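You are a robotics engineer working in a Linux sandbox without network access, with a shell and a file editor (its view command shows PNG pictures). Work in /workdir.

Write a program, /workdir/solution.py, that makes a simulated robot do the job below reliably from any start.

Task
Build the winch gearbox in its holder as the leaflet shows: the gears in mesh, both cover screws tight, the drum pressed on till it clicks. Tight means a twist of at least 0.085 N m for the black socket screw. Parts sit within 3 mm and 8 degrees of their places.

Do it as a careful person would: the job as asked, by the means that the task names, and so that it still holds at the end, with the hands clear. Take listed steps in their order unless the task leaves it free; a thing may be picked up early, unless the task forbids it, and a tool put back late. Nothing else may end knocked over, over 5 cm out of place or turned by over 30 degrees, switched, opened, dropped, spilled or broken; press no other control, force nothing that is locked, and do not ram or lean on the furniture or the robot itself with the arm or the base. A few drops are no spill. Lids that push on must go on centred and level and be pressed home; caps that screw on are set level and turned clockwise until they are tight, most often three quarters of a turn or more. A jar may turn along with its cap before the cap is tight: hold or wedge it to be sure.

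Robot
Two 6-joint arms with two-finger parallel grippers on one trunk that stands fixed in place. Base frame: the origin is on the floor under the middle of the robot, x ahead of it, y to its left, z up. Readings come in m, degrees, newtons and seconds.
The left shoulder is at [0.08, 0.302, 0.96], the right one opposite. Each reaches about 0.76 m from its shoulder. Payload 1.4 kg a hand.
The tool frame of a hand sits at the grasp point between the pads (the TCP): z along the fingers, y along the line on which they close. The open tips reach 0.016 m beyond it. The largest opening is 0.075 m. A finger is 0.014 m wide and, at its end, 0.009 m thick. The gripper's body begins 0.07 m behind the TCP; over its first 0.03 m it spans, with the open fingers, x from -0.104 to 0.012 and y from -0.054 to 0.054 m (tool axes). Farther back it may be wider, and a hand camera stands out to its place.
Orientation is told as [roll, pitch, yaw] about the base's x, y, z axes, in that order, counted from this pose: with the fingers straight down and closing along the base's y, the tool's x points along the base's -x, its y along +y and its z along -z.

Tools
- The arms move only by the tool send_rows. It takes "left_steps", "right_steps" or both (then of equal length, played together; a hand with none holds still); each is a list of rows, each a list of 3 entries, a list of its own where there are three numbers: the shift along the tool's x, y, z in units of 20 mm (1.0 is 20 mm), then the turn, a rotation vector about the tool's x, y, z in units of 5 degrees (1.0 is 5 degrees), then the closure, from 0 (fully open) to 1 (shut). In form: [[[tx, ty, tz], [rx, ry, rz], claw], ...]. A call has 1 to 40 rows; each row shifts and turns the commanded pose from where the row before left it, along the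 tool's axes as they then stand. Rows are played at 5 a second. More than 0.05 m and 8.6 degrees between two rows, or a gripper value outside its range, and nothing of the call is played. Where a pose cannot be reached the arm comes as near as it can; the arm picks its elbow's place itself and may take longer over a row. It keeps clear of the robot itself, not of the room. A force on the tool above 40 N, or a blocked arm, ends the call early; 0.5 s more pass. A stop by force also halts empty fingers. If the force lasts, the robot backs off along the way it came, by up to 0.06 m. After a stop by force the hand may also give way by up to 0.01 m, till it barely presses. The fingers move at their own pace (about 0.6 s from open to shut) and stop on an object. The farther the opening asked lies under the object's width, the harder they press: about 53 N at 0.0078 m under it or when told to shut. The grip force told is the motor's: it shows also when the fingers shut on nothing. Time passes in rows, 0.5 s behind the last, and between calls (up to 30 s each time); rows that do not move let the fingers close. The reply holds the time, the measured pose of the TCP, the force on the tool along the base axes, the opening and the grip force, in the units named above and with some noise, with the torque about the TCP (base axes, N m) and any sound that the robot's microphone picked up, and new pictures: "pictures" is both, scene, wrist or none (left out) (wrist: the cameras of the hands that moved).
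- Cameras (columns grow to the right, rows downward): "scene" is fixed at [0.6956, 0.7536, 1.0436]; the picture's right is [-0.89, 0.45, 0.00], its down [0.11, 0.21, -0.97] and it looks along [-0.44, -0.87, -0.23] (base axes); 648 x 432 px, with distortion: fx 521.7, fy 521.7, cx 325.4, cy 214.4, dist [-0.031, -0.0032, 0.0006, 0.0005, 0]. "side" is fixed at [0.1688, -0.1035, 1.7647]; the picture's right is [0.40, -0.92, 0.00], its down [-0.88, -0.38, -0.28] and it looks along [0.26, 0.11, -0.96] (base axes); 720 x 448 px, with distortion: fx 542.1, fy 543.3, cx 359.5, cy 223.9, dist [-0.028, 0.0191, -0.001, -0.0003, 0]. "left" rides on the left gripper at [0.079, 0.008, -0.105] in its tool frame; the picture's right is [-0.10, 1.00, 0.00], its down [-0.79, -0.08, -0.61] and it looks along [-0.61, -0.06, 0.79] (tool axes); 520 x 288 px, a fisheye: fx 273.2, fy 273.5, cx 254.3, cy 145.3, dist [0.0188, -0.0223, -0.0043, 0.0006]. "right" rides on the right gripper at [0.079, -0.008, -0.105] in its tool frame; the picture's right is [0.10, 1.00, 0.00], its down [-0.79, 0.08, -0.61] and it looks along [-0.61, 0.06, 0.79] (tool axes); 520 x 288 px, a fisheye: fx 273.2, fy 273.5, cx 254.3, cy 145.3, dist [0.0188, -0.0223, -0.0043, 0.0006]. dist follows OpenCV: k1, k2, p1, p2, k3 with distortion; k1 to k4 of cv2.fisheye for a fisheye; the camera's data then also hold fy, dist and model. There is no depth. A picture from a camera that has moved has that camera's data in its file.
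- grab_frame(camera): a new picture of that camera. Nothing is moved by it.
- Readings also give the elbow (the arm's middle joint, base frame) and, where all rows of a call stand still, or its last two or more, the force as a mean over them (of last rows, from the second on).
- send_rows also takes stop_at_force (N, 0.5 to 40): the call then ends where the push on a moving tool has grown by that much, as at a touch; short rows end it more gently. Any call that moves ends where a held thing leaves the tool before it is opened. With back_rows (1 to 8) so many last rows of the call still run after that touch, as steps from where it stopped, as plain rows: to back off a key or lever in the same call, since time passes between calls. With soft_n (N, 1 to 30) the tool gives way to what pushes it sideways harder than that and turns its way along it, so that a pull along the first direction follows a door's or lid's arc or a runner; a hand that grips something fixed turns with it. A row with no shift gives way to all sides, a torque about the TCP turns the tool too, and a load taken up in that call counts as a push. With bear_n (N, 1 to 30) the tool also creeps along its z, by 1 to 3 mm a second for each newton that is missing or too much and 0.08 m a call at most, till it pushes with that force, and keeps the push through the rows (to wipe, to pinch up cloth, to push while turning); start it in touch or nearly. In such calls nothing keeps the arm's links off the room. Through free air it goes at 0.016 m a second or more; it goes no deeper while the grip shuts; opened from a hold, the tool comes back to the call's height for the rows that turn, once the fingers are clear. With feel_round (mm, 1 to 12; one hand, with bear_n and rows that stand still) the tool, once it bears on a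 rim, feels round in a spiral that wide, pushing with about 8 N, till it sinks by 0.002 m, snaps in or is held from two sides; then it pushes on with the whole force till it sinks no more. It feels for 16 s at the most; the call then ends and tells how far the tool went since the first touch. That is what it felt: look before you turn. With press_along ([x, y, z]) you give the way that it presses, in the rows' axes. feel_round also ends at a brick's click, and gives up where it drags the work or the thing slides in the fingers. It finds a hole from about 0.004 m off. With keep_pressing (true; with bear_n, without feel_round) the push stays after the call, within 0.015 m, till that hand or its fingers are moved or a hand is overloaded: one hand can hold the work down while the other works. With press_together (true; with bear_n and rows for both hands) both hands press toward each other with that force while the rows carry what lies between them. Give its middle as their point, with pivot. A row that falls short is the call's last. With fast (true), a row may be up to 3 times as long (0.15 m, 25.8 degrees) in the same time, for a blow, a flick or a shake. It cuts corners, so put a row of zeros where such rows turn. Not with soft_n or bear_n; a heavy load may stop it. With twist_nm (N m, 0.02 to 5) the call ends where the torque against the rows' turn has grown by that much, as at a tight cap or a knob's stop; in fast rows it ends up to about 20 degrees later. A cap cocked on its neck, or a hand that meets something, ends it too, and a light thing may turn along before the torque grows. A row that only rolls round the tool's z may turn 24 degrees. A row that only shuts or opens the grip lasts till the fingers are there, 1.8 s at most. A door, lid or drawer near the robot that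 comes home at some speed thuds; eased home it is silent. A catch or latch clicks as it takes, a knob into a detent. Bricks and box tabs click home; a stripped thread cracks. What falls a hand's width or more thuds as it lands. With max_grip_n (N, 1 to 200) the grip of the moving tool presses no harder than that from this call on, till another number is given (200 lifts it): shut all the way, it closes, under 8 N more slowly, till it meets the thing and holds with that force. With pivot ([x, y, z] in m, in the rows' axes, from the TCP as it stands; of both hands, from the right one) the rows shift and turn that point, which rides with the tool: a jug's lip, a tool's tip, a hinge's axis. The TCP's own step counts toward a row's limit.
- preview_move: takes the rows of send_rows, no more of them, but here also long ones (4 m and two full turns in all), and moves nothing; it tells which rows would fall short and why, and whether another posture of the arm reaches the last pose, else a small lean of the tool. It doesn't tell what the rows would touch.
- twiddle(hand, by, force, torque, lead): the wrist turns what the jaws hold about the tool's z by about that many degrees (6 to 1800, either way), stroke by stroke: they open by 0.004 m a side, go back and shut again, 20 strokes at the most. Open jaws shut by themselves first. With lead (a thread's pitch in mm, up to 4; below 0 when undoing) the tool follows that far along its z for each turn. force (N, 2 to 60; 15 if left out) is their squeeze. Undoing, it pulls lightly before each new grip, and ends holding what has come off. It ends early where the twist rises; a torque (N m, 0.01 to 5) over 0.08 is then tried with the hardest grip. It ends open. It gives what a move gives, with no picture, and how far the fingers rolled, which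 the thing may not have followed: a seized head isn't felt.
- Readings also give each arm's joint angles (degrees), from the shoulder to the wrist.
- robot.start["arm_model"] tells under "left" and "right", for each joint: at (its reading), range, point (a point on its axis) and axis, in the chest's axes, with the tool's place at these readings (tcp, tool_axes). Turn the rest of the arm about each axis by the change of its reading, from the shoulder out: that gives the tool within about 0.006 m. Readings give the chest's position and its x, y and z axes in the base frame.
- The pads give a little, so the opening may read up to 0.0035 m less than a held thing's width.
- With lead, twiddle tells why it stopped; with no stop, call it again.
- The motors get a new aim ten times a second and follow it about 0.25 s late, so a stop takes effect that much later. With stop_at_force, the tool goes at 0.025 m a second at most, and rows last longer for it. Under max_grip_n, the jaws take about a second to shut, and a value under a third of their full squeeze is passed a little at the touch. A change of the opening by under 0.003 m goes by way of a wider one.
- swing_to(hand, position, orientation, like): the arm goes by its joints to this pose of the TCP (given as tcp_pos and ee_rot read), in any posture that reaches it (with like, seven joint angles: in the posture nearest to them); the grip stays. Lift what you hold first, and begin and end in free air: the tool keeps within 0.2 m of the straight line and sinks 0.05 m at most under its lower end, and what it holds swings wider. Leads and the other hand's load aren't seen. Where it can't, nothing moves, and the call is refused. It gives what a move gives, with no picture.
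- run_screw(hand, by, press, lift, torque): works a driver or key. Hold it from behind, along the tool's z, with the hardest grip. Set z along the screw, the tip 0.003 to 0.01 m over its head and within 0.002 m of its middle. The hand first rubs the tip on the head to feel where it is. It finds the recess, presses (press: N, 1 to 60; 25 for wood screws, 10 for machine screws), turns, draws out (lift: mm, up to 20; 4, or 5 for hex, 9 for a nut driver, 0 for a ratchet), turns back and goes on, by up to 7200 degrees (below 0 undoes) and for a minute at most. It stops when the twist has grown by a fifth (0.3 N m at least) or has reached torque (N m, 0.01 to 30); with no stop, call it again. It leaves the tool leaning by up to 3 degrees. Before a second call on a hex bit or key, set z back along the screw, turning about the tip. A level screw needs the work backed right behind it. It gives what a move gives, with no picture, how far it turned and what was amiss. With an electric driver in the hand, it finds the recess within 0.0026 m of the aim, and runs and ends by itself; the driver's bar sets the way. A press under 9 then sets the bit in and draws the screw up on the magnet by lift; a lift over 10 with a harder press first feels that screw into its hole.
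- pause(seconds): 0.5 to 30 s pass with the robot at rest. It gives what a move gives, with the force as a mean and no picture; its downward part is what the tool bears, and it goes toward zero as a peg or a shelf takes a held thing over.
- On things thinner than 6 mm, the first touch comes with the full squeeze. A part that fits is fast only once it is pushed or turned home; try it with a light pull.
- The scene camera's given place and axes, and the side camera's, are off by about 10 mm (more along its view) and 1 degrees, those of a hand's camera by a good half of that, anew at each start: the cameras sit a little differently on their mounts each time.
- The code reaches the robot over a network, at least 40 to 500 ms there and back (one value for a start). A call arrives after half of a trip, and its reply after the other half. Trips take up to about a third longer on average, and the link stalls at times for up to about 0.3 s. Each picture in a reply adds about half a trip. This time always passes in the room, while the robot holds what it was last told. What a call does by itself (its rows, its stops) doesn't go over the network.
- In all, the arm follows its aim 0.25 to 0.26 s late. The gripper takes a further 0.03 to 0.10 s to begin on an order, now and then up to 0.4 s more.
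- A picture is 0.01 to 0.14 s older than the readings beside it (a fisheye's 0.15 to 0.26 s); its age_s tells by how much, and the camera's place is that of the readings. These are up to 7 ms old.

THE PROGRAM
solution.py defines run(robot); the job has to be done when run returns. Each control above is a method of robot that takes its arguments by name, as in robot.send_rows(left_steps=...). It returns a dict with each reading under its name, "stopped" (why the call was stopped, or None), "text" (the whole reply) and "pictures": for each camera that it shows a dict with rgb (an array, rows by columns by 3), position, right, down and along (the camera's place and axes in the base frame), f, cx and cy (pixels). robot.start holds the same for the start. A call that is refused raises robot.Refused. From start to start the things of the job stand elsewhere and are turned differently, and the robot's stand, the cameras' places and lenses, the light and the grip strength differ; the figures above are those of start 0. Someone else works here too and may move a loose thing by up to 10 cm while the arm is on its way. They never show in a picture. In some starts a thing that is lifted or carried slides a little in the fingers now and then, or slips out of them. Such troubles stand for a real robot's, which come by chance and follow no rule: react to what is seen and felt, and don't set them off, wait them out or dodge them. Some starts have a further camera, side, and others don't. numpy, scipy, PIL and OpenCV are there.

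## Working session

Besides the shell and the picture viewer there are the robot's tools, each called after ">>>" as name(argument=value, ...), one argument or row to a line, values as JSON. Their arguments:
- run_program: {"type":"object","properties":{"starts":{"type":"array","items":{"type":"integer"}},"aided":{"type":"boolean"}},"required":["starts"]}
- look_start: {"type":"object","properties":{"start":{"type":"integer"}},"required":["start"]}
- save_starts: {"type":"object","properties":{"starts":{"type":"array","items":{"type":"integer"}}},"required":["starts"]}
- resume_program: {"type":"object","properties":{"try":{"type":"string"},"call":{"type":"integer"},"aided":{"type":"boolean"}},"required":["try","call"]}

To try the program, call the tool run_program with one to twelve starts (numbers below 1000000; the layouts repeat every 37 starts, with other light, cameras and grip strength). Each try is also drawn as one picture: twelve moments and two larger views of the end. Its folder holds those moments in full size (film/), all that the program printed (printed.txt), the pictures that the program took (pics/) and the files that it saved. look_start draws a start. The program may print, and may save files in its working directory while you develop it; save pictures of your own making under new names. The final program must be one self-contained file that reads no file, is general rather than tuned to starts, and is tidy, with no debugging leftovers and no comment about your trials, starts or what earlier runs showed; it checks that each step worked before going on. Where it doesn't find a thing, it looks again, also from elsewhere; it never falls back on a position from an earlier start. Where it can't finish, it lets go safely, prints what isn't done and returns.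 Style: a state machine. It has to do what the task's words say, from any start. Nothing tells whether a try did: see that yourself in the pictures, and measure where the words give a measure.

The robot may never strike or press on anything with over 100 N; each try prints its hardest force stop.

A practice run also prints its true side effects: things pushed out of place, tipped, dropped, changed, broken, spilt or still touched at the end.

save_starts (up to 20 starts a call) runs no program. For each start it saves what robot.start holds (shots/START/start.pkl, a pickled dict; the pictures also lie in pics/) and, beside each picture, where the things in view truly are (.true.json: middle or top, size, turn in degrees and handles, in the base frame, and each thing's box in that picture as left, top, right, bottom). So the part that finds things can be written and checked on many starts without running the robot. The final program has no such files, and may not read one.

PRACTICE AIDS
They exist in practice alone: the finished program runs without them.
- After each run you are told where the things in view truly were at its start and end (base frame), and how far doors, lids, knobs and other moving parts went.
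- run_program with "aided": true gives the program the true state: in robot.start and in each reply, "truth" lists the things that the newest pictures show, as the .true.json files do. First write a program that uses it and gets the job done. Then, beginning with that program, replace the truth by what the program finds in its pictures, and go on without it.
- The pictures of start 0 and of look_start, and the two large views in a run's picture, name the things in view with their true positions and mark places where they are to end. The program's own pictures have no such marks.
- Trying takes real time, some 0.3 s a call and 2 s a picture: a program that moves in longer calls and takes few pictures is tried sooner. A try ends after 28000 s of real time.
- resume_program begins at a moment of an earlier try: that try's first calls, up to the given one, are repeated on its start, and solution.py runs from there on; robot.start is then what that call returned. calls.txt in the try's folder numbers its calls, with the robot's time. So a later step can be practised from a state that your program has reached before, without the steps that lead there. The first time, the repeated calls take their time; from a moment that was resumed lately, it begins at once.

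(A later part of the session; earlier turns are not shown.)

```bash
cd /workdir && cat src/h_job.py
```

```text
# --------------------------------------------------------------------------
# The job
# --------------------------------------------------------------------------

# Views as (x, y, z, yaw, tilt) for the left hand, mirrored for the right. The first are for
# finding the case; in the survey, x and y count from the case.
OVERVIEWS = ((0.25, 0.02, 0.92, -15, -10), (0.33, 0.06, 0.88, -15, -10), (0.36, 0.0, 0.92, -40, 0),
             (0.28, 0.12, 0.92, -10, -10))
SURVEY = ((-0.11, 0.06, 0.88, -10, -15), (0.01, 0.06, 0.87, -15, -10), (0.13, 0.11, 0.88, -15, 15),
          (0.14, 0.25, 0.88, 25, 5), (0.09, 0.32, 0.87, -60, -15), (0.0, 0.20, 0.87, 30, -15),
          (-0.10, 0.25, 0.88, 0, -15))
PARK = (0.24, 0.43, 0.95, 0, 0)

# For each gear: degrees from one tooth to the next, and the way along the case that leads
# away from what it could come to rest on.
TEETH = {'orange gear': (12, 1), 'pinion': (36, 1), 'blue gear': (12, -1)}
ON_SHAFT = ('spacer', 'orange gear', 'pinion', 'blue gear', 'cover', 'drum')
WIDE = ('orange gear', 'blue gear', 'drum')     # these hide the case when they are close over it
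CLEAR_IN_HAND = ('bush', 'pinion', 'cover') + WIDE      # these show their edges between the fingers
SEATED = 2.5 * MM                           # how far over its seat a part may seem to stop
SCREW_HOME = 38 * MM                        # the height of a tight screw's foot
RUN_DOWN = 1300                             # degrees from a screw's first thread to its seat
TIGHT = 0.13                                # N m, with room for the errors of the reading
MOST_PRESS = 26                             # N on the drum
MOST_TOUCHES = 20                           # in one search for a hole
MOST_TROUBLES = 8                           # in one step
MOST_PLANS = 20                             # in one step


def view_of(arm, view, origin=(0.0, 0.0)):
    x, y, z, yaw, tilt = view
    side = SIDE[arm.hand]
    return within_reach(arm, Pose([origin[0] + x, origin[1] + side * y, z], attitude(side * yaw, tilt)))


class Job:
    """The state machine: each state is a method that returns the next state."""

    def __init__(self, robot):
        self.robot = robot
        self.arms = [Arm(robot, hand) for hand in HANDS]
        self.arm = self.arms[1]
        self.bench = Bench()
        self.todo = list(LEAFLET)
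        self.plan = None
        self.thing = None           # the part that is being worked on
        self.held = None            # the pose of the part in the hand, in the tool frame
        self.target = None          # the pose in which that part is about to enter
        self.lightly = True         # whether the joints' friction lets the hand feel a light touch
        self.troubles = self.plans = 0

    def run(self):
        state = self.orient
        while state:
            try:
                state = state()
            except (Trouble, self.robot.Refused) as trouble:
                print(f'{state.__name__}: {trouble}')
                self.troubles += 1
                state = None if state == self.finish else self.recover if self.troubles < MOST_TROUBLES else self.finish
        for step in self.todo:
            print(f'not done: the {step.kind}')

    # ---- moving ----

    def use(self, arm):
        """Makes this the working arm, with the other one out of its way."""
        if arm is not self.arm:
            self.travel(view_of(self.arm, PARK))
            self.arm = arm

    def way_to(self, goal):
        """Poses that take the hand up, over everything, and down to a goal."""
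        arm, start = self.arm, self.arm.pose
        skin = gripper_skin(round(max(arm.width, OPENING * (1 - arm.claw)), 2))
        if self.held:
            skin = np.r_[skin, self.held @ self.thing.shape.skin()]
        over = way_over(arm, start, arm.beside(goal).shifted(UP * 0.015), self.bench.relief(), skin)
        rise, fall = way_up(arm, start, over[0].p[2]), way_up(arm, goal, over[-1].p[2])
        return rise[1:] + over + [arm.beside(pose) for pose in fall[:1:-1]] + fall[1::-1]

    def travel(self, goal):
        arm = self.arm
        stopped = arm.move(*self.way_to(goal), step=0.04, learn=0.4)
        if stopped:
            raise Trouble(stopped)
        if norm(arm.pose.p - goal.p) > 0.015 or angle_between(arm.pose.R, goal.R) > 5:
            raise Trouble('the hand did not get to its place')

    def descend(self, pose):
        """Takes the open fingers down to a pose under them."""
        over = pose.shifted(UP * np.clip(self.arm.pose.p[2] - pose.p[2] - 2 * MM, 3 * MM, 0.02))
        if self.arm.move(over, pose, step=4 * MM, learn=0.7, stop_at_force=18):
            raise Trouble(f'the hand met something on the way down to the {self.thing.kind}')

    def rise(self, height):
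        self.arm.shift(UP * height, step=4 * MM)

    @property
    def part(self):
        """The pose of the part in the hand."""
        return self.arm.pose @ self.held

    @property
    def height(self):
        """How high over the table the foot of the part in the hand is."""
        return self.part.p[2] - TABLE

    def holding(self, pose, height):
        """The tool's pose with the held part on the upright line of a pose, at this height."""
        return Pose(at(pose.p, TABLE + height), pose.R) @ self.held.inv()

    def hop(self, height):
        """Lifts the held part straight to this height, and brings it onto the target's line there."""
        self.arm.move(self.holding(self.part, height), self.holding(self.target, height), step=3 * MM)

    def hover(self, level):
        """Brings the held part onto the target's line from its side, a little over a level."""
        top = self.holding(self.target, level + 9 * MM)
        self.arm.move(self.holding(self.part, max(self.height, level + 9 * MM)), self.arm.beside(top),
                      self.arm.beside(top).shifted(-UP * MM), top.shifted(-UP * 2 * MM), top.shifted(-UP * 5 * MM),
                      step=3 * MM, learn=0.4)

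    def sink(self, seat, rim=None):
        """Lowers the held part to the height seat, or till it rests on the rim or on something else.

        The joints' friction can feel like a touch, so a stop at another height is tried more firmly.
        """
        for count in range(5):
            before = self.height
            self.arm.touch(before - seat + 6 * MM, 8 if self.lightly and not count else 12)
            self.check_grip()
            stuck = count and self.height > before - MM
            if count and not stuck:
                self.lightly = False
            if stuck or self.height < seat + SEATED or (rim and abs(self.height - rim) < 2 * MM):
                break

    def close_on(self):
        """Grips the thing, and sees how it sits in the hand."""
        arm, thing, before = self.arm, self.thing, self.arm.reading()
        arm.set_opening(0, max_grip_n=200)
        self.check_grip()
        shot = arm.look()
        self.held = between_pads(thing, arm.correction.true(before.toward(arm.reading(), 0.6)))
        if thing.upright and thing.kind in CLEAR_IN_HAND:
            doubt = freedom((0.3, 0.5, 0.7), (1.3, 0.4, 0.1), spin(shot.tool.yaw))
            pose = shot.tool @ self.held
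            pose, share = self.measure(shot, thing.shape.outline, Pose(at(pose.p, thing.pose.p[2]), pose.R), doubt)
            if share > 0.45:
                self.held = shot.tool.inv() @ pose

    def check_grip(self):
        if abs(self.arm.width + 1.5 * MM - self.plan.width) > 2.8 * MM:
            raise Trouble(f'the fingers stand {self.arm.width / MM:.0f} mm apart on the {self.thing.kind}')

    def let_go(self):
        self.arm.set_opening(self.plan.width + LET_GO)
        self.held = None

    # ---- seeing ----

    def measure(self, shot, outline, pose, covariance, search=2.0):
        return align(shot, outline, pose, covariance, search)

    def see_thing(self, shot, doubt):
        """Measures the thing where it's thought to be, give or take doubt millimetres."""
        thing = self.thing
        if thing.kind in SHAFTS and thing.upright:
            measured = self.see_block(shot)
            pose, share, _ = shaft_fit(shot, thing.pose, 1 if measured else doubt)
            pose, there = thing.pose if measured else pose, share > 0.4
        else:
            spread = freedom((0, 0, 2 * (thing.kind == 'cover' or not thing.upright)), (doubt, doubt, 0))
            pose, share = self.measure(shot, thing.shape.outline, thing.pose, spread)
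            if share < 0.6 and thing.kind != 'cover':
                other = align(shot, thing.shape.outline, centred(shot, thing).pose, spread, 2)
                pose, share = other if other[1] > share + 0.05 else (pose, share)
            there = share > (0.4 if thing.kind == 'cover' else 0.28) and Thing(thing.kind, pose).likeness(shot)[0] > 0.25
        if there:
            thing.pose = pose
        elif not thing.examined:
            raise Trouble(f'the {thing.kind} is not where it was')

    def see_block(self, shot):
        """Measures the block, whose holes tell best where the shafts' feet are; whether it could."""
        bench, pivot = self.bench, Pose(self.thing.pose.p)
        starts = [pivot @ Pose([0, 0, 0], spin(yaw)) @ pivot.inv() @ bench.block for yaw in (-6, -3, 0, 3, 6)]
        pose, share = max((align(shot, block_outline, start, freedom((0, 0, 1.5), (2, 2, 0)), 2) for start in starts),
                          key=lambda fit: fit[1])
        if share > 0.45:
            for shaft in bench.loose:
                if shaft.kind in SHAFTS and shaft.upright:
                    shaft.pose = Pose(pose @ (bench.block.inv() @ shaft.pose.p))
            bench.block = pose
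        return share > 0.45

    def see_case(self, shot):
        pose, share = self.measure(shot, case_outline, self.bench.case, freedom((0, 0, 0.5), (0.7, 0.7, 0)), 2)
        if share > 0.4:
            self.bench.case = pose

    def is_screw(self, shot):
        """Whether what was taken for the spacer from afar is a screw."""
        thing = self.thing
        screws = [screw.on_level(thing.underside) for screw in bearings('screw', thing.middle, LEANS['screw'][:2])]
        shares = [align(shot, guess.shape.outline, centred(shot, guess).pose, freedom(shifts=(1.5, 1.5, 0)), 2)[1]
                  for guess in [thing] + screws]
        return max(shares[1:]) > shares[0] + 0.12

    def views_from(self, poses):
        """Pictures from these poses, with the fingers open."""
        self.arm.claw, shots = 0.0, []
        for pose in poses:
            self.travel(pose)
            shots.append(self.arm.look())
        return shots

    def calibrate(self, pictures):
        """Finds the camera's place on the hand and the arm's errors; gives the located pictures."""
        arm = self.arm
        arm.mount = camera_on_tool(pictures, arm.nominal, arm.width)
        arm.correction = Correction(arm.hand)
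        shots = [arm.look(picture) for picture in pictures]
        if self.bench.case:
            arm.correction.terms[16:] += max(SQUARES, key=lambda shift: agreement(
                shots, [self.bench.case.shifted(-shift) @ solid for solid in CASE_SOLIDS], ('purple',)))
        return [arm.look(picture) for picture in pictures]

    # ---- states: finding things ----

    def orient(self):
        """Looks for the case from above."""
        self.use(self.arms[0])
        pictures = [self.arm.snap()]
        for view in OVERVIEWS:
            self.travel(view_of(self.arm, view))
            pictures.append(self.arm.snap())
            if len(pictures) > 2:
                self.bench.case = find_case(self.calibrate(pictures[::-1]))
                if self.bench.case:
                    return self.survey
        raise Trouble('the case is not in view')

    def survey(self):
        """Looks over the whole table with both hands."""
        shots = []
        for arm in sorted(self.arms, key=lambda arm: arm is not self.arm):
            self.use(arm)
            arm.claw = 0.0
            pictures = []
            for view in SURVEY:
                self.travel(view_of(arm, view, self.bench.case.p))
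                pictures.append(arm.snap())
            shots += [arm.look(picture) for picture in pictures] if self.bench.block else self.calibrate(pictures)
        if not self.bench.fitted:
            self.bench.case = find_case(shots) or self.bench.case
        self.bench.read(shots, [step.kind for step in self.todo])
        return self.choose

    def search(self):
        """Looks around the place where the thing was last."""
        arm, last = self.arm, self.thing.pose.p
        over = np.array([max(last[0], PORCH + 0.015), last[1], TABLE + 0.14])
        shots = self.views_from(within_reach(arm, Pose(over, attitude(yaw - swivel(arm, Pose(over)), -10)))
                                for yaw in (0, -60, 60))
        return self.examine if self.bench.find_again(shots, self.thing) else self.survey

    def examine(self):
        """Looks closely at the thing from two sides, to know how it lies and to take it unseen."""
        thing, self.plan = self.thing, None
        arm, poses = plan_views(self.arms, self.bench, thing)
        self.use(arm)
        shots = self.views_from(poses)
        thing.examined = self.bench.find_again(shots, thing)
        for shot in shots:
            self.see_thing(shot, 1.5)
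        thing.examined = True
        return self.choose

    def choose(self):
        """Plans the next step of the leaflet, or what has to be done before it."""
        if not self.todo or self.plans >= MOST_PLANS:
            return self.finish
        step, self.plan, self.thing = self.todo[0], None, None
        self.plans += 1
        if not self.bench.of_kind(step.kind):
            raise Trouble(f'the {step.kind} was not found')
        for self.thing in self.bench.of_kind(step.kind):
            if not self.thing.upright and not self.thing.examined:
                return self.examine
        self.plan = plan_step(self.arms, self.bench, step)
        self.thing = self.plan and self.plan.thing
        if not self.plan:
            raise Trouble(f'no way was found to take the {step.kind}')
        return self.examine if self.plan.blind and not self.thing.examined else self.approach

    # ---- states: handling a part ----

    def approach(self):
        """Goes over the thing, and makes sure that it is there."""
        plan, thing = self.plan, self.thing
        self.use(plan.arm)
        self.arm.claw = 1 - plan.opening / OPENING
        grasp, before = plan.grasp(), thing.pose.p
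        clear = self.bench.relief().lift(grasp @ gripper_skin(plan.opening)) + 0.01
        over = within_reach(self.arm, grasp.shifted(UP * clear))
        if grasp.p[0] < PORCH and not self.arm.can_pass(self.way_to(over) + [grasp]):
            self.arm.barred.append(grasp)
            return self.choose
        self.travel(over)
        shot = self.arm.look()
        if plan.blind:
            return self.grip
        if thing.kind == 'spacer' and self.is_screw(shot):
            self.bench.swap_names(thing, 'screw')
            return self.examine
        self.see_thing(shot, 2.5)
        return self.choose if norm(thing.pose.p - before) > 6 * MM else self.grip

    def grip(self):
        plan, thing = self.plan, self.thing
        self.descend(plan.grasp().shifted(UP * 7 * MM))
        shot = self.arm.look()
        if not plan.blind:
            self.see_thing(shot, 1)
        self.descend(plan.grasp())
        self.close_on()
        self.bench.loose.remove(thing)
        self.arm.clicked = False
        return self.carry

    def carry(self):
        """Brings the part over its place."""
        step, self.target = self.plan.step, self.plan.goal
        self.lightly = True
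        clear = 0.015 if step is None else step.entry - step.seat + (0.028 if step.kind in WIDE else 0.015)
        self.travel(within_reach(self.arm, self.target.shifted(UP * clear) @ self.held.inv()))
        self.check_grip()
        if step is None:
            return self.set_down
        self.see_case(self.arm.look())
        self.target = Pose(self.bench.case @ at((0, step.place), 0),
                           self.bench.case.R if step.kind == 'cover' else self.target.R)
        return self.thread

    def set_down(self):
        """Leaves the part on the mat."""
        thing, level = self.thing, self.plan.goal.p[2] - TABLE
        self.sink(level)
        if self.height > level + 8 * MM:
            raise Trouble(f'the {thing.kind} did not get down to the mat')
        left = Thing(thing.kind, self.part)
        thing.pose, thing.examined = left.rested().pose, False
        self.let_go()
        self.bench.loose.append(thing)
        return self.choose if left.upright else self.examine

    def thread(self):
        """Finds the hole or the shaft with light touches, each beside those that missed."""
        step, middle = self.plan.step, self.target
        hunt, proud = Hunt(self.arm.pose.yaw, (1 + 0.3 * self.troubles) * MM), 0.0
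        for _ in range(MOST_TOUCHES):
            self.target = middle.shifted(hunt.best())
            self.hover(step.entry + max(proud, 0))
            self.arm.look()
            if not hunt.promising(self.part.p - middle.p):
                continue
            self.sink(step.seat, step.entry)
            touched = self.part
            if step.kind == 'bush' and not self.entered():
                self.twist_in()
            if self.entered():
                return self.press if step.kind == 'drum' else self.seat
            hunt.missed(touched.p - middle.p)
            before, proud = proud, touched.p[2] - TABLE - step.entry
            if min(before, proud) > SEATED:     # the part has slid in the fingers
                self.held = self.arm.pose.inv() @ self.part.shifted(-UP * min(before, proud))
                proud = 0.0
        raise Trouble(f'the {step.kind} does not go in')

    def entered(self):
        step = self.plan.step
        return self.height < (step.entry - 4.5 * MM if step.kind in ON_SHAFT else step.entry - 7.5 * MM
                              if step.kind in SHAFTS else step.seat + SEATED)

    def twist_in(self):
        """Presses a bush on the rim of its bore, turning it to and fro."""
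        step = self.plan.step
        for depth in (4.5 * MM, 2 * MM):
            if self.height > step.entry - 3.5 * MM:
                self.arm.wiggle(self.part.p, [7, 14, 7, 0, -7, -14, -7, 0], depth)
        if step.seat + SEATED / 2 < self.height < step.entry - 3.5 * MM:
            self.sink(step.seat)

    def seat(self):
        """Lowers the part to its seat. A gear that stands on the teeth of its mate is turned a little."""
        step, first = self.plan.step, self.target
        pitch, away = TEETH.get(step.kind, (0, 0))
        for count in range(1, 7 if pitch else 4):
            if self.height < step.seat + SEATED:
                break
            self.target = Pose(first.p + self.bench.case.R[:, 1] * away * 0.7 * MM,
                               spin(wrap(count * 0.382, 1) * pitch) @ first.R)
            self.hop(self.height + 5 * MM)
            self.sink(step.seat, step.seat + 9 * MM)
        return self.release

    def press(self):
        """Presses the drum on till it clicks."""
        arm = self.arm
        for _ in range(10):
            if arm.clicked or arm.force[2] > MOST_PRESS:
                break
            arm.shift(-UP * 2 * MM, step=MM, settle=2)
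        return self.release

    def release(self):
        step, thing = self.plan.step, self.thing
        seated = self.height < step.seat + SEATED
        thing.pose = self.bench.case @ Pose([0, step.place, step.seat])
        self.let_go()
        self.bench.fitted.append(thing)
        return self.inspect if seated else self.feel

    def feel(self):
        """Presses with the fingertips on a part that may not be home, and so feels how high it stands."""
        step, thing, arm = self.plan.step, self.thing, self.arm
        thing.pose = self.bench.case @ Pose([0, step.place, step.seat])
        home = tips_at(thing.pose @ at((0, 0), thing.shape.height), attitude(arm.pose.yaw, np.clip(arm.pose.tilt, -7, 10)))
        over, slack = step.entry - step.seat + 4 * MM, (7.5 if step.kind == 'screw' else 3.5) * MM
        self.rise(max(home.p[2] + over - arm.pose.p[2], MM))
        arm.set_opening(9 * MM if step.kind in ON_SHAFT else 0)
        self.travel(home.shifted(UP * over))
        arm.touch(over + slack + 3.5 * MM, 7)
        proud = arm.pose.p[2] - home.p[2]
        self.rise(6 * MM)
        if proud < -slack:
            self.bench.fitted.remove(thing)
            raise Trouble(f'the {thing.kind} is not at its place')
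        if proud < SEATED:
            return self.fasten
        thing.pose = thing.pose.shifted(UP * proud)
        return self.take_again

    def take_again(self):
        """Grips a part that stands too high where it is, to seat it once more."""
        plan, thing, arm = self.plan, self.thing, self.arm
        self.troubles += 1
        if self.troubles >= MOST_TROUBLES:
            raise Trouble(f'the {thing.kind} does not go down to its seat')
        plan.width = GRIPS[thing.kind].width
        arm.set_opening(plan.width + LET_GO)
        self.descend(grasp_of(thing, arm.pose.yaw - thing.pose.yaw, arm.pose.tilt))
        self.close_on()
        self.bench.fitted.remove(thing)
        self.target = thing.pose
        return self.press if thing.kind == 'drum' else self.seat

    def inspect(self):
        """Sees whether the part has stayed where it belongs. In doubt, the fingers have to feel it."""
        thing = self.thing
        self.rise(0.03)
        shot = self.arm.look()
        self.see_case(shot)
        share = self.measure(shot, thing.shape.outline, thing.pose, freedom((1, 1, 0.5), (0.5, 0.5, 1)), 2)[1]
        return self.fasten if max(share, thing.likeness(shot)[0]) > 0.3 else self.feel

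    def fasten(self):
        if self.thing.kind == 'drum' and not self.arm.clicked:
            return self.take_again
        return self.tighten if self.thing.kind == 'screw' else self.done

    def tighten(self):
        """Runs the screw down with a light grip on its head, and twists it tight with the full grip."""
        screw, opening = self.thing, GRIPS['screw'].width + LET_GO
        arm, first, last = plan_turning(self.arms, self.bench, screw)
        sweep, middle = min(first - last, 120), (first + last) / 2
        self.use(arm)
        arm.claw = 1 - opening / OPENING
        self.travel(head_grasp(screw, middle).shifted(UP * 0.02))
        self.see_case(arm.look())
        screw.pose = self.bench.case @ Pose([0, self.plan.step.place, self.plan.step.seat])
        self.descend(head_grasp(screw, middle).shifted(UP * 9 * MM))
        self.descend(head_grasp(screw, middle))
        stops = 0
        for turned in np.arange(0, 2 * RUN_DOWN, sweep):
            arm.roll(wrap(arm.pose.yaw - middle) - sweep / 2, 20, opening)
            arm.move(head_grasp(screw, middle + sweep / 2), learn=0.4)
            if turned < RUN_DOWN:
                arm.roll(sweep, 12, 0, max_grip_n=15)
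                self.check_grip()
                continue
            arm.set_opening(0, max_grip_n=200)
            self.check_grip()
            stops += 'torque' in (arm.roll(sweep, 2, twist_nm=TIGHT) or '')
            if stops == 2:
                arm.set_opening(opening)
                return self.check_screw
        raise Trouble('the screw does not get tight')

    def check_screw(self):
        """Sees whether the head of the screw is down on the cover."""
        screw = self.thing
        self.rise(0.025)
        shot = self.arm.look()
        self.see_case(shot)
        screw.pose = self.bench.case @ Pose([0, self.plan.step.place, SCREW_HOME])
        pose, share = self.measure(shot, above(screw.shape, 9 * MM), screw.pose, freedom((1, 1, 0), (0.3, 0.3, 2)))
        if share > 0.4 and pose.p[2] > screw.pose.p[2] + 2 * MM and self.troubles < 2:
            self.troubles += 1
            return self.tighten
        return self.done

    def done(self):
        self.todo.pop(0)
        self.troubles = self.plans = 0
        return self.choose

    # ---- states: when something went wrong, and the end ----

    def recover(self):
        """Sees what there is in the hand and in the case, and where to go on from there."""
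        plan, thing, arm = self.plan, self.thing, self.arm
        if not self.bench.case:
            return self.orient
        if thing is None or plan is None and self.troubles % 2:
            for arm in self.arms:
                arm.barred = []
            return self.survey
        if plan is None:
            return self.search
        if self.held and arm.width > plan.width - 4.5 * MM:
            return self.carry if thing.kind in SHAFTS else self.put_aside
        carried, self.held = self.held and self.part, None
        arm.set_opening(plan.opening)
        if carried:
            thing.pose = Pose(at(carried.p, TABLE))
            if plan.step and norm((carried.p - plan.goal.p)[:2]) < 6 * MM:
                self.bench.fitted.append(thing)
        if thing in self.bench.fitted:
            return self.feel
        if thing in self.bench.loose:
            arm.barred.append(plan.grasp())
        return self.search

    def put_aside(self):
        """Chooses a place on the mat for the part in the hand, so that it can be gripped anew."""
        plan = self.plan
        self.thing.pose = self.part
        goal = next(places_aside(plan, self.held, self.bench, self.bench.relief()), None)
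        if goal:
            plan.goal, plan.step = goal, None
        return self.carry

    def finish(self):
        if self.held:
            self.arm.touch(self.height, 8)
            self.let_go()
        self.travel(view_of(self.arm, PARK))
        return None


def run(robot):
    Job(robot).run()
```

```bash
cd /workdir && cat src/c_arm.py dev/jobdev.py dev/harness.py ex/e22.py
```

```text
# --------------------------------------------------------------------------
# The arms
# --------------------------------------------------------------------------

UPPER_ARM, FOREARM, WRIST_LINK = 0.264, 0.2522, 0.074
WRIST_IN_TOOL = np.array([-0.044, 0.0, -0.1663])
ELBOW_CRANK = 13.76
PLAY = 0.009                                # radians: more than the play of the first joint
BEAM_CORNER = np.array([0.142, 0.833])      # x and z of the front top edge of the robot's trunk
HAND_BALLS = np.array([[85, 0, -115, 38], [-12, 23, -50, 47], [-12, -23, -50, 47]]) * MM
SQUARES = np.array([[i, j, 0] for i in range(-2, 3) for j in range(-2, 3)]) * GRID


def arm_base(hand):
    return np.array([0.06, 0.3 * SIDE[hand], 0.96])


def posture(hand, pose):
    """Points on the six joint axes, those axes, and how far the pose is within reach.

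    The last is a length: the least of what is left of the arm's stretch, of the room before
    the trunk and of the joints' ranges, with a degree counted as two millimetres.
    """
    base, wrist, fingers = arm_base(hand), pose @ WRIST_IN_TOOL, pose.R[:, 2]
    out = unit(at(wrist - base, 0))
    pitch = np.array([-out[1], out[0], 0.0])
    link = unit(fingers - pitch * (fingers @ pitch))
    shoulder, knuckle = base + 0.02 * out, wrist - WRIST_LINK * link
    span = norm(knuckle - shoulder)
    reach = min(span, UPPER_ARM + FOREARM - 1e-5)
    upper = (np.arctan2((knuckle - shoulder) @ out, knuckle[2] - shoulder[2])
             - np.arccos(min(1, (UPPER_ARM ** 2 + reach ** 2 - FOREARM ** 2) / (2 * UPPER_ARM * reach))))
    bend = np.arccos((reach ** 2 - UPPER_ARM ** 2 - FOREARM ** 2) / (2 * UPPER_ARM * FOREARM))
    elbow = shoulder + UPPER_ARM * (np.sin(upper) * out + np.cos(upper) * UP)
    swivel = cross(pitch, link)
    elbow_angle = np.degrees(bend) + ELBOW_CRANK
    wrist_angle = wrap(np.degrees(np.arctan2(link @ out, link[2]) - upper) - elbow_angle)
    roll_angle = np.degrees(np.arccos(np.clip(swivel @ pose.R[:, 0], -1, 1)))
    across = -SIDE[hand] * np.degrees(np.arctan2(out[1], out[0]))
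    beam = norm(np.maximum((pose @ HAND_BALLS[:, :3])[:, ::2] - BEAM_CORNER, 0)) - HAND_BALLS[:, 3]
    spare = min(UPPER_ARM + FOREARM - span, beam.min(),
                2 * MM * min(170 - elbow_angle, 88 - abs(wrist_angle), 118 - roll_angle, 66 - across))
    return (np.array([base, shoulder, elbow, knuckle, wrist, wrist]),
            np.array([UP, pitch, pitch, pitch, swivel, fingers]), spare)


class Correction:
    """Maps the pose that an arm reads to its true pose over the mat; learnt from pictures.

    Its terms are six joint offsets, the sag of four joints under their load, and a small
    turn and shift of the tool and a shift of the base.
    """
    MEAN = np.r_[np.zeros(6), np.radians([0.02, 0.15, 0.5, 0.4]), np.zeros(9)]
    SIGMA = np.r_[np.radians([0.5, 0.5, 0.8, 1.6, 1.5, 1.5, 0.03, 0.12, 0.2, 0.3, 0.35, 0.35, 0.35]),
                  np.array([1.5, 1.5, 1.5, 20, 20, 2]) * MM]
    MASSES = np.array([1.0, 1.0, 0.45, 0.4, 0.7])
    SCATTER = np.diag(np.square(np.r_[np.radians([0.28] * 3), [1.0 * MM] * 3]))

    def __init__(self, hand):
        self.hand = hand
        self.terms = self.MEAN.copy()
        self.covariance = np.diag(self.SIGMA ** 2)
        self.latest = None

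    def model(self, read):
        """The true pose by the terms alone, and how it changes with them."""
        points, axes, _ = posture(self.hand, read)
        centres = np.array([(points[1] + points[2]) / 2, (points[2] + points[3]) / 2,
                            0.3 * points[3] + 0.7 * points[4], points[4], read @ np.array([-0.04, 0, -0.1])])
        moments = (cross(UP, axes[1:5, None]) * (centres - points[1:5, None])).sum(2)
        loads = -9.81 * np.triu(moments) @ self.MASSES
        angles = self.terms[:6] + np.r_[0, self.terms[6:10] * loads, 0]
        pose = read @ Pose(self.terms[13:16], turn(self.terms[10:13]))
        for point, axis, angle in zip(points[::-1], axes[::-1], angles[::-1]):
            R = turn(axis * angle)
            pose = Pose(point - R @ point, R) @ pose
        joints = np.r_[axes.T, cross(axes, pose.p - points).T]
        tool = np.kron(np.eye(2), pose.R)
        return pose.shifted(self.terms[16:]), np.c_[joints, joints[:, 1:5] * loads, tool, np.eye(6)[:, 3:]]

    def true(self, read):
        pose = self.model(read)[0]
        if self.latest is None:
            return pose
        where, rest = self.latest
        away = norm(read.p - where.p) + angle_between(read.R, where.R) * 2 * MM
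        return pose.nudged(rest * np.exp(-(away / 0.06) ** 2))

    def read(self, true, rounds=4):
        """The reading at which the tool truly has this pose."""
        pose = true
        for _ in range(rounds):
            pose = pose.nudged(true.minus(self.true(pose)))
        return pose

    def doubt(self, read):
        J = self.model(read)[1]
        return J @ self.covariance @ J.T + self.SCATTER

    def learn(self, read, seen, covariance):
        """Takes in a pose that is known but for whole squares of the grid; None if it can't be."""
        pose, J = self.model(read)
        spread = J @ self.covariance @ J.T + self.SCATTER + covariance
        misses = np.array([seen.shifted(shift).minus(pose) for shift in SQUARES])
        surprises = (misses * np.linalg.solve(spread, misses.T).T).sum(1)
        best = surprises.argmin()
        if surprises[best] > 70:
            return None
        gain = self.covariance @ J.T @ np.linalg.inv(spread * max(1, surprises[best] / 15))
        self.terms = self.terms + gain @ misses[best]
        self.covariance = self.covariance - gain @ J @ self.covariance
        seen = seen.shifted(SQUARES[best])
        self.latest = read, seen.minus(self.model(read)[0])
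        return seen


class Arm:
    """One arm with its gripper and camera. All poses given to it and by it are true poses."""

    def __init__(self, robot, hand):
        self.robot, self.hand = robot, hand
        self.correction = Correction(hand)
        self.reply = robot.start
        self.aim = self.reading()
        self.claw = 0.0
        self.nominal = self.reading().inv() @ camera_pose(robot.start['pictures'][hand])
        self.mount = None
        self.barred = []            # poses that have proved to be of no use
        self.clicked = False        # whether a catch has been heard since this was last cleared

    def value(self, name):
        return self.reply[f'{self.hand}_{name}']

    def reading(self):
        about_x, about_y, about_z = (turn(v) for v in np.diag(np.radians(self.value('ee_rot'))))
        return Pose(self.value('tcp_pos'), about_z @ about_y @ about_x @ FINGERS_DOWN)

    @property
    def pose(self):
        return self.correction.true(self.reading())

    @property
    def width(self):
        return self.value('gripper_width')

    @property
    def force(self):
        return np.array(self.reply.get(f'{self.hand}_mean force', self.value('wrist_force')))

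    def spare(self, pose, rise=0.0):
        """How far a pose is within reach, and the one so much above it."""
        read = self.correction.read(pose, 1)
        return min(posture(self.hand, read.shifted(UP * z))[2] for z in {0.0, rise})

    def beside(self, pose):
        """A pose from which the way to this one takes up the first joint's play, always to the same side."""
        return pose.shifted(cross(pose.p - arm_base(self.hand), UP) * PLAY)

    def rows(self, start, goal, step, swing=8.0):
        """Rows that lead straight from one commanded pose to another."""
        local = start.inv() @ goal
        twist = rotvec(local.R)
        count = int(np.ceil(max(norm(local.p) / step, np.degrees(norm(twist)) / swing, 1e-6)))
        return [[(turn(-twist * k / count) @ local.p / count / 0.02).tolist(),
                 (np.degrees(twist) / count / 5).tolist(), self.claw] for k in range(count)]

    def still(self, count):
        return [[[0, 0, 0], [0, 0, 0], self.claw]] * count

    def send(self, rows, aim=None, **options):
        """Plays rows, and tells why they were stopped. aim is where they leave the command."""
        for k in range(0, len(rows), 40):
            self.reply = self.robot.send_rows(**{f'{self.hand}_steps': rows[k:k + 40]}, **options)
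            self.clicked |= any(sound in str(self.reply.get('heard')) for sound in ('snap', 'click'))
            if self.reply['stopped']:
                break
        lost = aim is None or self.reply['stopped'] or 'out of reach' in self.reply['text']
        self.aim = self.reading() if lost else aim
        if 'left the tool' in (self.reply['stopped'] or ''):
            raise Trouble('the part has slipped out of the fingers')
        return self.reply['stopped']

    def path(self, poses, step, swing=8.0):
        """Rows through these poses, and the commanded pose at their end."""
        rows, aim = [], self.aim
        for pose in poses:
            goal = self.correction.read(pose)
            rows += self.rows(aim, goal, step, swing)
            aim = goal
        return rows, aim

    def can_pass(self, poses):
        """Whether the robot says that the arm would get through these poses."""
        rows, _ = self.path(poses[::-(1 + len(poses) // 40)][::-1], 1.0, 180)
        return 'fall short' not in self.robot.preview_move(**{f'{self.hand}_steps': rows})['text']

    def move(self, *poses, step=0.03, learn=0.0, **options):
        """Goes through the poses on straight lines, in free air; why it was stopped, if it was.

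        The joints' friction leaves the hand off its command. What it leaves after a way down
        repeats itself, and the share learn of it is taken out of the ways that follow.
        """
        stopped = self.send(*self.path(poses, step), **options)
        now = self.reading()
        self.aim = self.aim.toward(now, 0.8 if norm(self.aim.p - now.p) > 4.5 * MM else learn)
        return stopped

    def touch(self, depth, force):
        """Goes slowly straight down, by depth at the most; whether the hand met something."""
        start = self.aim
        goal = self.shifted_aim(-UP * depth)
        stopped = self.send(self.rows(start, goal, 1.5 * MM), goal, stop_at_force=force)
        if stopped:
            now = self.reading()
            self.aim = start.toward(goal, (start.p[2] - now.p[2]) / (start.p[2] - goal.p[2])).toward(now, 0.3)
        return bool(stopped)

    def shifted_aim(self, way):
        now = self.reading()
        return self.aim.nudged(self.correction.read(self.correction.true(now).shifted(way)).minus(now))

    def shift(self, way, step=2 * MM, settle=0, **options):
        """Goes on by this way from where the command stands."""
        aim = self.shifted_aim(way)
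        return self.send(self.rows(self.aim, aim, step) + self.still(settle), aim, **options)

    def roll(self, angle, swing, width=None, **options):
        """Turns the tool about its own z, by swing degrees a row; with width, it sets the fingers first."""
        if width is not None:
            self.claw = 1 - width / OPENING
        count = int(np.ceil(abs(angle) / swing))
        rows = self.still(2 * (width is not None)) + [[[0, 0, 0], [0, 0, angle / count / 5], self.claw]] * count
        return self.send(rows, self.aim @ Pose([0, 0, 0], spin(angle)), **options)

    def wiggle(self, point, yaws, sink=0.0, **options):
        """Turns through these angles about the upright line through a point, sinking at the start."""
        now = self.reading()
        true = self.correction.true(now)
        rows, aim = [], self.aim
        for count, yaw in enumerate(yaws, 1):
            pose = Pose(point + spin(yaw) @ (true.p - point) - UP * sink * min(1, count / 3), spin(yaw) @ true.R)
            goal = self.aim.nudged(self.correction.read(pose).minus(now))
            rows += self.rows(aim, goal, 0.01)
            aim = goal
        return self.send(rows, aim, **options)

    def set_opening(self, width, **options):
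        self.claw = float(np.clip(1 - width / OPENING, 0, 1))
        return self.send(self.still(2), self.aim, **options)

    def snap(self):
        """A picture with the pose that the arm reads. Pictures are late, so the arm rests for a row first."""
        self.send(self.still(1), self.aim, pictures='wrist')
        return dict(self.reply['pictures'][self.hand], read=self.reading())

    def look(self, picture=None):
        """A picture with the camera's true pose. What it tells is learnt by the correction."""
        picture = picture or self.snap()
        read = picture['read']
        tool = self.correction.true(read)
        shot = Shot(picture, tool @ self.mount)
        shot.hidden = gripper_mask(shot, tool, self.width)
        lever = np.eye(6)
        lever[3:, :3] = cross(np.eye(3), shot.pose.p - tool.p).T
        doubt = lever @ self.correction.doubt(read) @ lever.T
        found = locate_on_grid(shot, 2.5 * np.sqrt(np.diag(doubt)))
        back = np.linalg.inv(lever)
        seen = found and self.correction.learn(read, found[0] @ self.mount.inv(), back @ found[1] @ back.T)
        shot.located = seen is not None
        shot.tool = seen or tool
        shot.pose = shot.tool @ self.mount
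        return shot


# ---- logging wrappers ----
def _truth(kind, p):
    c = [t for t in REC.truth or [] if all(w in t['name'] for w in kind.split())]
    t = min(c, key=lambda t: norm(np.array(t['centre']) - p)) if c else None
    return t and (t['centre'], t['tilt'], t['yaw'])
def _sounds(r): return ' | '.join(l for l in r['text'].split('\n') if not any(k in l for k in ('left_', 'right_', 'chest', 't: ', 'joints allow', 'stopped in')))
def _state(name):
    f = getattr(Job, name)
    def g(self):
        L('==', name, self.todo[0].kind if self.todo else '')
        try: nxt = f(self)
        except Trouble as e: L('!! TROUBLE', e); raise
        if name == 'choose' and self.plan and self.todo:
            p = self.plan; L('   plan', p.thing.kind, mm(p.thing.pose.p), p.arm.hand, p.angles, mm(p.opening), 'goal', mm(p.goal.p), round((p.goal @ p.held().inv()).yaw), 'step' if p.step else 'ASIDE', p.merit, 'BLIND' * bool(p.blind), 'tilt', round((p.goal @ p.held().inv()).tilt))
        if name in ('search', 'examine'):
            t = self.thing; L('   found', t.kind, mm(t.middle), round(t.pose.yaw), round(t.lean), _truth(t.kind, t.middle), nxt.__name__)
        if name == 'survey':
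            b = self.bench; L('   case', mm(b.case.p), b.case.yaw, 'block', b.block and mm(b.block.p), *[f'{t.kind}{"~" * int(not t.upright)} {np.round(t.pose.p * 1e3).astype(int)}' for t in b.loose])
        return nxt
    g.__name__ = name; setattr(Job, name, g)
STATES = 'orient survey search examine choose approach grip carry set_down thread seat feel inspect take_again tighten check_screw press recover put_aside finish'.split()
_measure = Job.measure
def _m(self, shot, outline, pose, cov, search=2.0):
    out, share = _measure(self, shot, outline, pose, cov, search); who = sys._getframe(1).f_code.co_name
    L('     ', who, mm(out.p), 'd', dm(out.minus(pose)), f'share {share:.2f}', '' if shot.located else 'UNLOCATED', _truth(self.thing.kind, out.p) or '' if who != 'see_case' else '')
    if who != 'see_case':
        big = np.ptp(outline(UP)[0], axis=0).max() > .06; zoomed(shot, [(outline, out)], who, 165 if big else 70)
    return out, share
Job.measure = _m
_send = Arm.send
def _s(self, rows, aim=None, **k):
    if REC.t > CAP[0]: L('## CAP'); raise ValueError('cap')
    r = _send(self, rows, aim, **k); who = [sys._getframe(i).f_code.co_name for i in (1, 2, 3)]
    if who[0] == 'snap': return r
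    p = (self.pose @ JOB.held).p if JOB.held else self.pose.p
    near = JOB.held and JOB.plan.step and JOB.bench.case.inv() @ p - [0, JOB.plan.step.place, 0]
    L('        ', who[2] if who[1] == 'sink' else '', who[1], who[0], len(rows), ('rel', mm(near)) if JOB.held and JOB.plan.step and norm(near[:2]) < .02 else mm(p), 'F', self.force.round(0), 'w', mm(self.width), 'STOP' * bool(r), ('T', self.value('wrist_torque')[2], round(self.pose.yaw)) if who[0] == 'roll' else '', _sounds(self.reply)[:300])
    return r
Arm.send = _s
_look = Arm.look
def _l(self, picture=None):
    fresh = picture is None
    if fresh: picture = self.snap(); was = self.pose
    s = _look(self, picture); who = sys._getframe(1).f_code.co_name
    if fresh:
        rel = JOB.held and JOB.plan.step and who == 'thread' and mm(JOB.bench.case.inv() @ JOB.part.p - [0, JOB.plan.step.place, 0])
        L('      look', who, mm(self.pose.p - was.p), '' if s.located else 'UNLOCATED', rel if isinstance(rel, np.ndarray) else '')
    return s
Arm.look = _l
_sb = Job.see_block
def _sb1(self, shot):
    was = self.thing.pose.p; o = _sb(self, shot); L('      see_block', o, mm(self.thing.pose.p), mm(self.thing.pose.p - was), _truth(self.thing.kind, was)); return o
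Job.see_block = _sb1
JOB = None; SKIP = (); _skips = [0]
def dev_main(robot):
    global JOB
    for n in STATES:
        if hasattr(Job, n): _state(n)
    JOB = Job(robot)
    if SKIP:
        f = Job.survey
        def survey(self):
            n = f(self); self.todo = [s for k, s in enumerate(LEAFLET) if k not in SKIP]; Job.survey = f; return n
        Job.survey = survey
    JOB.run()
def skip_failures(most=3):
    _recover = Job.recover
    def recover(self):
        nxt = _recover(self)
        if not self.held and self.troubles > most:
            L('## SKIP STEP'); self.arm.set_opening(.05); self.plan = None; self.troubles = self.plans = 0; self.todo.pop(0); _skips[0] += 1
            return self.choose if _skips[0] < 4 else self.finish
        return nxt
    Job.recover = recover
CAP = [1900]
_lk = Thing.likeness
def _lk1(self, shot):
    o = _lk(self, shot)
    if sys._getframe(1).f_code.co_name in ('inspect', 'see_thing'): L('      likeness', o[0])
    return o
Thing.likeness = _lk1


# ---- dev only ----
import pickle, sys, io, time, traceback
np.set_printoptions(precision=4, suppress=True, linewidth=200)
_G = globals()
class Rec:
    def __init__(s, robot):
        s.r = robot; s.log = [('start', {}, robot.start)]; s.Refused = robot.Refused; s.start = robot.start
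        s.base = 0; s.f = open('log.pkl', 'wb'); pickle.dump(s.log[0], s.f); s.n = 0; s.t = 0; s.truth = {}
    def __getattr__(s, n):
        def f(**k):
            try:
                o = getattr(s.r, n)(**k)
            finally:
                s.n += 1
            pickle.dump((n, k, o), s.f); s.f.flush()
            if s.f.tell() > 33e6: s.f = open(f'log{s.n:05d}.pkl', 'wb')
            s.t = o.get('t', s.t)
            if o.get('truth'): s.truth = o['truth']
            if o.get('stopped') and 'changed by' not in o['stopped']: L('   STOP', o['stopped'][:120])
            return o
        return f
_logf = open('log.txt', 'w'); REC = None
def L(*a):
    print(f'{REC.base+REC.n:4d} {REC.t:6.1f}', *[f'{v:.2f}' if isinstance(v, (float, np.floating)) else v for v in a], file=_logf, flush=True)
def mm(v): return np.round(np.asarray(v) * 1e3, 1)
def dm(v): return np.round(np.asarray(v) * ([57.3] * 3 + [1e3] * 3), 1)
class _P(pickle.Pickler):
    def persistent_id(s, o):
        if o is REC: return 'robot'
        if isinstance(o, type) and _G.get(o.__name__) is o: return 'c:' + o.__name__
        if callable(o) and _G.get(getattr(o, '__name__', '')) is o: return 'c:' + o.__name__
        for k, v in SHAPES.items():
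            if o is v: return 's:' + k
    def reducer_override(s, o):
        if not isinstance(o, type) and _G.get(type(o).__name__) is type(o) and not isinstance(o, BaseException):
            return object.__new__, (type(o),), o.__dict__
        return NotImplemented
class _U(pickle.Unpickler):
    def persistent_load(s, k):
        return REC if k == 'robot' else _G[k[2:]] if k[0] == 'c' else SHAPES[k[2:]]
def checkpoint(state, note=''):
    n = REC.base + REC.n
    with open(f'state_{n}.pkl', 'wb') as f: _P(f).dump(state)
    L('== checkpoint', note)
def restore(run, n):
    REC.base = n
    return _U(open(f'/workdir/runs/{run}/state_{n}.pkl', 'rb')).load()
_npic = [0]
def show(s, pts=(), name='', zoom=2, box=None):
    im = np.clip((s.rgb / 255) ** 0.75 * 255, 0, 255)
    x0, y0, x1, y1 = [int(v) for v in (box if box is not None else (0, 0, 520, 288))]
    im = cv2.warpAffine(im, np.array([[zoom, 0, -x0 * zoom], [0, zoom, -y0 * zoom]], float), (int((x1 - x0) * zoom), int((y1 - y0) * zoom)), flags=cv2.INTER_CUBIC)
    im = np.ascontiguousarray(np.clip(im, 0, 255).astype(np.uint8))
    for P, col in zip(pts, [(255, 255, 0), (255, 0, 255), (0, 255, 255)] * 9):
        for q in (s.project(P).reshape(-1, 2) - [x0, y0]) * zoom: cv2.circle(im, (int(round(q[0])), int(round(q[1]))), 1 if zoom > 2.5 else 0, col, -1)
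    cv2.putText(im, f'{REC.base+REC.n} {name}', (2, 12), 0, .45, (255, 255, 255))
    cv2.imwrite(f'my_{REC.base+REC.n:04d}_{_npic[0]}.png', im[..., ::-1]); _npic[0] += 1
def drawn(s, outline, pose): return pose @ outline(pose.inv() @ s.pose.p)[0]
def zoomed(s, items, name='', half=55):
    pts = [drawn(s, o, p) for o, p in items]; c = s.project(pts[0].mean(0))
    show(s, pts, name, 165 / half, (c[0] - half, c[1] - half, c[0] + half, c[1] + half))
def run(robot):
    global REC
    REC = Rec(robot)
    try:
        dev_main(REC)
    except Exception:
        L(traceback.format_exc()); print(traceback.format_exc()[-600:])
skip_failures()
```

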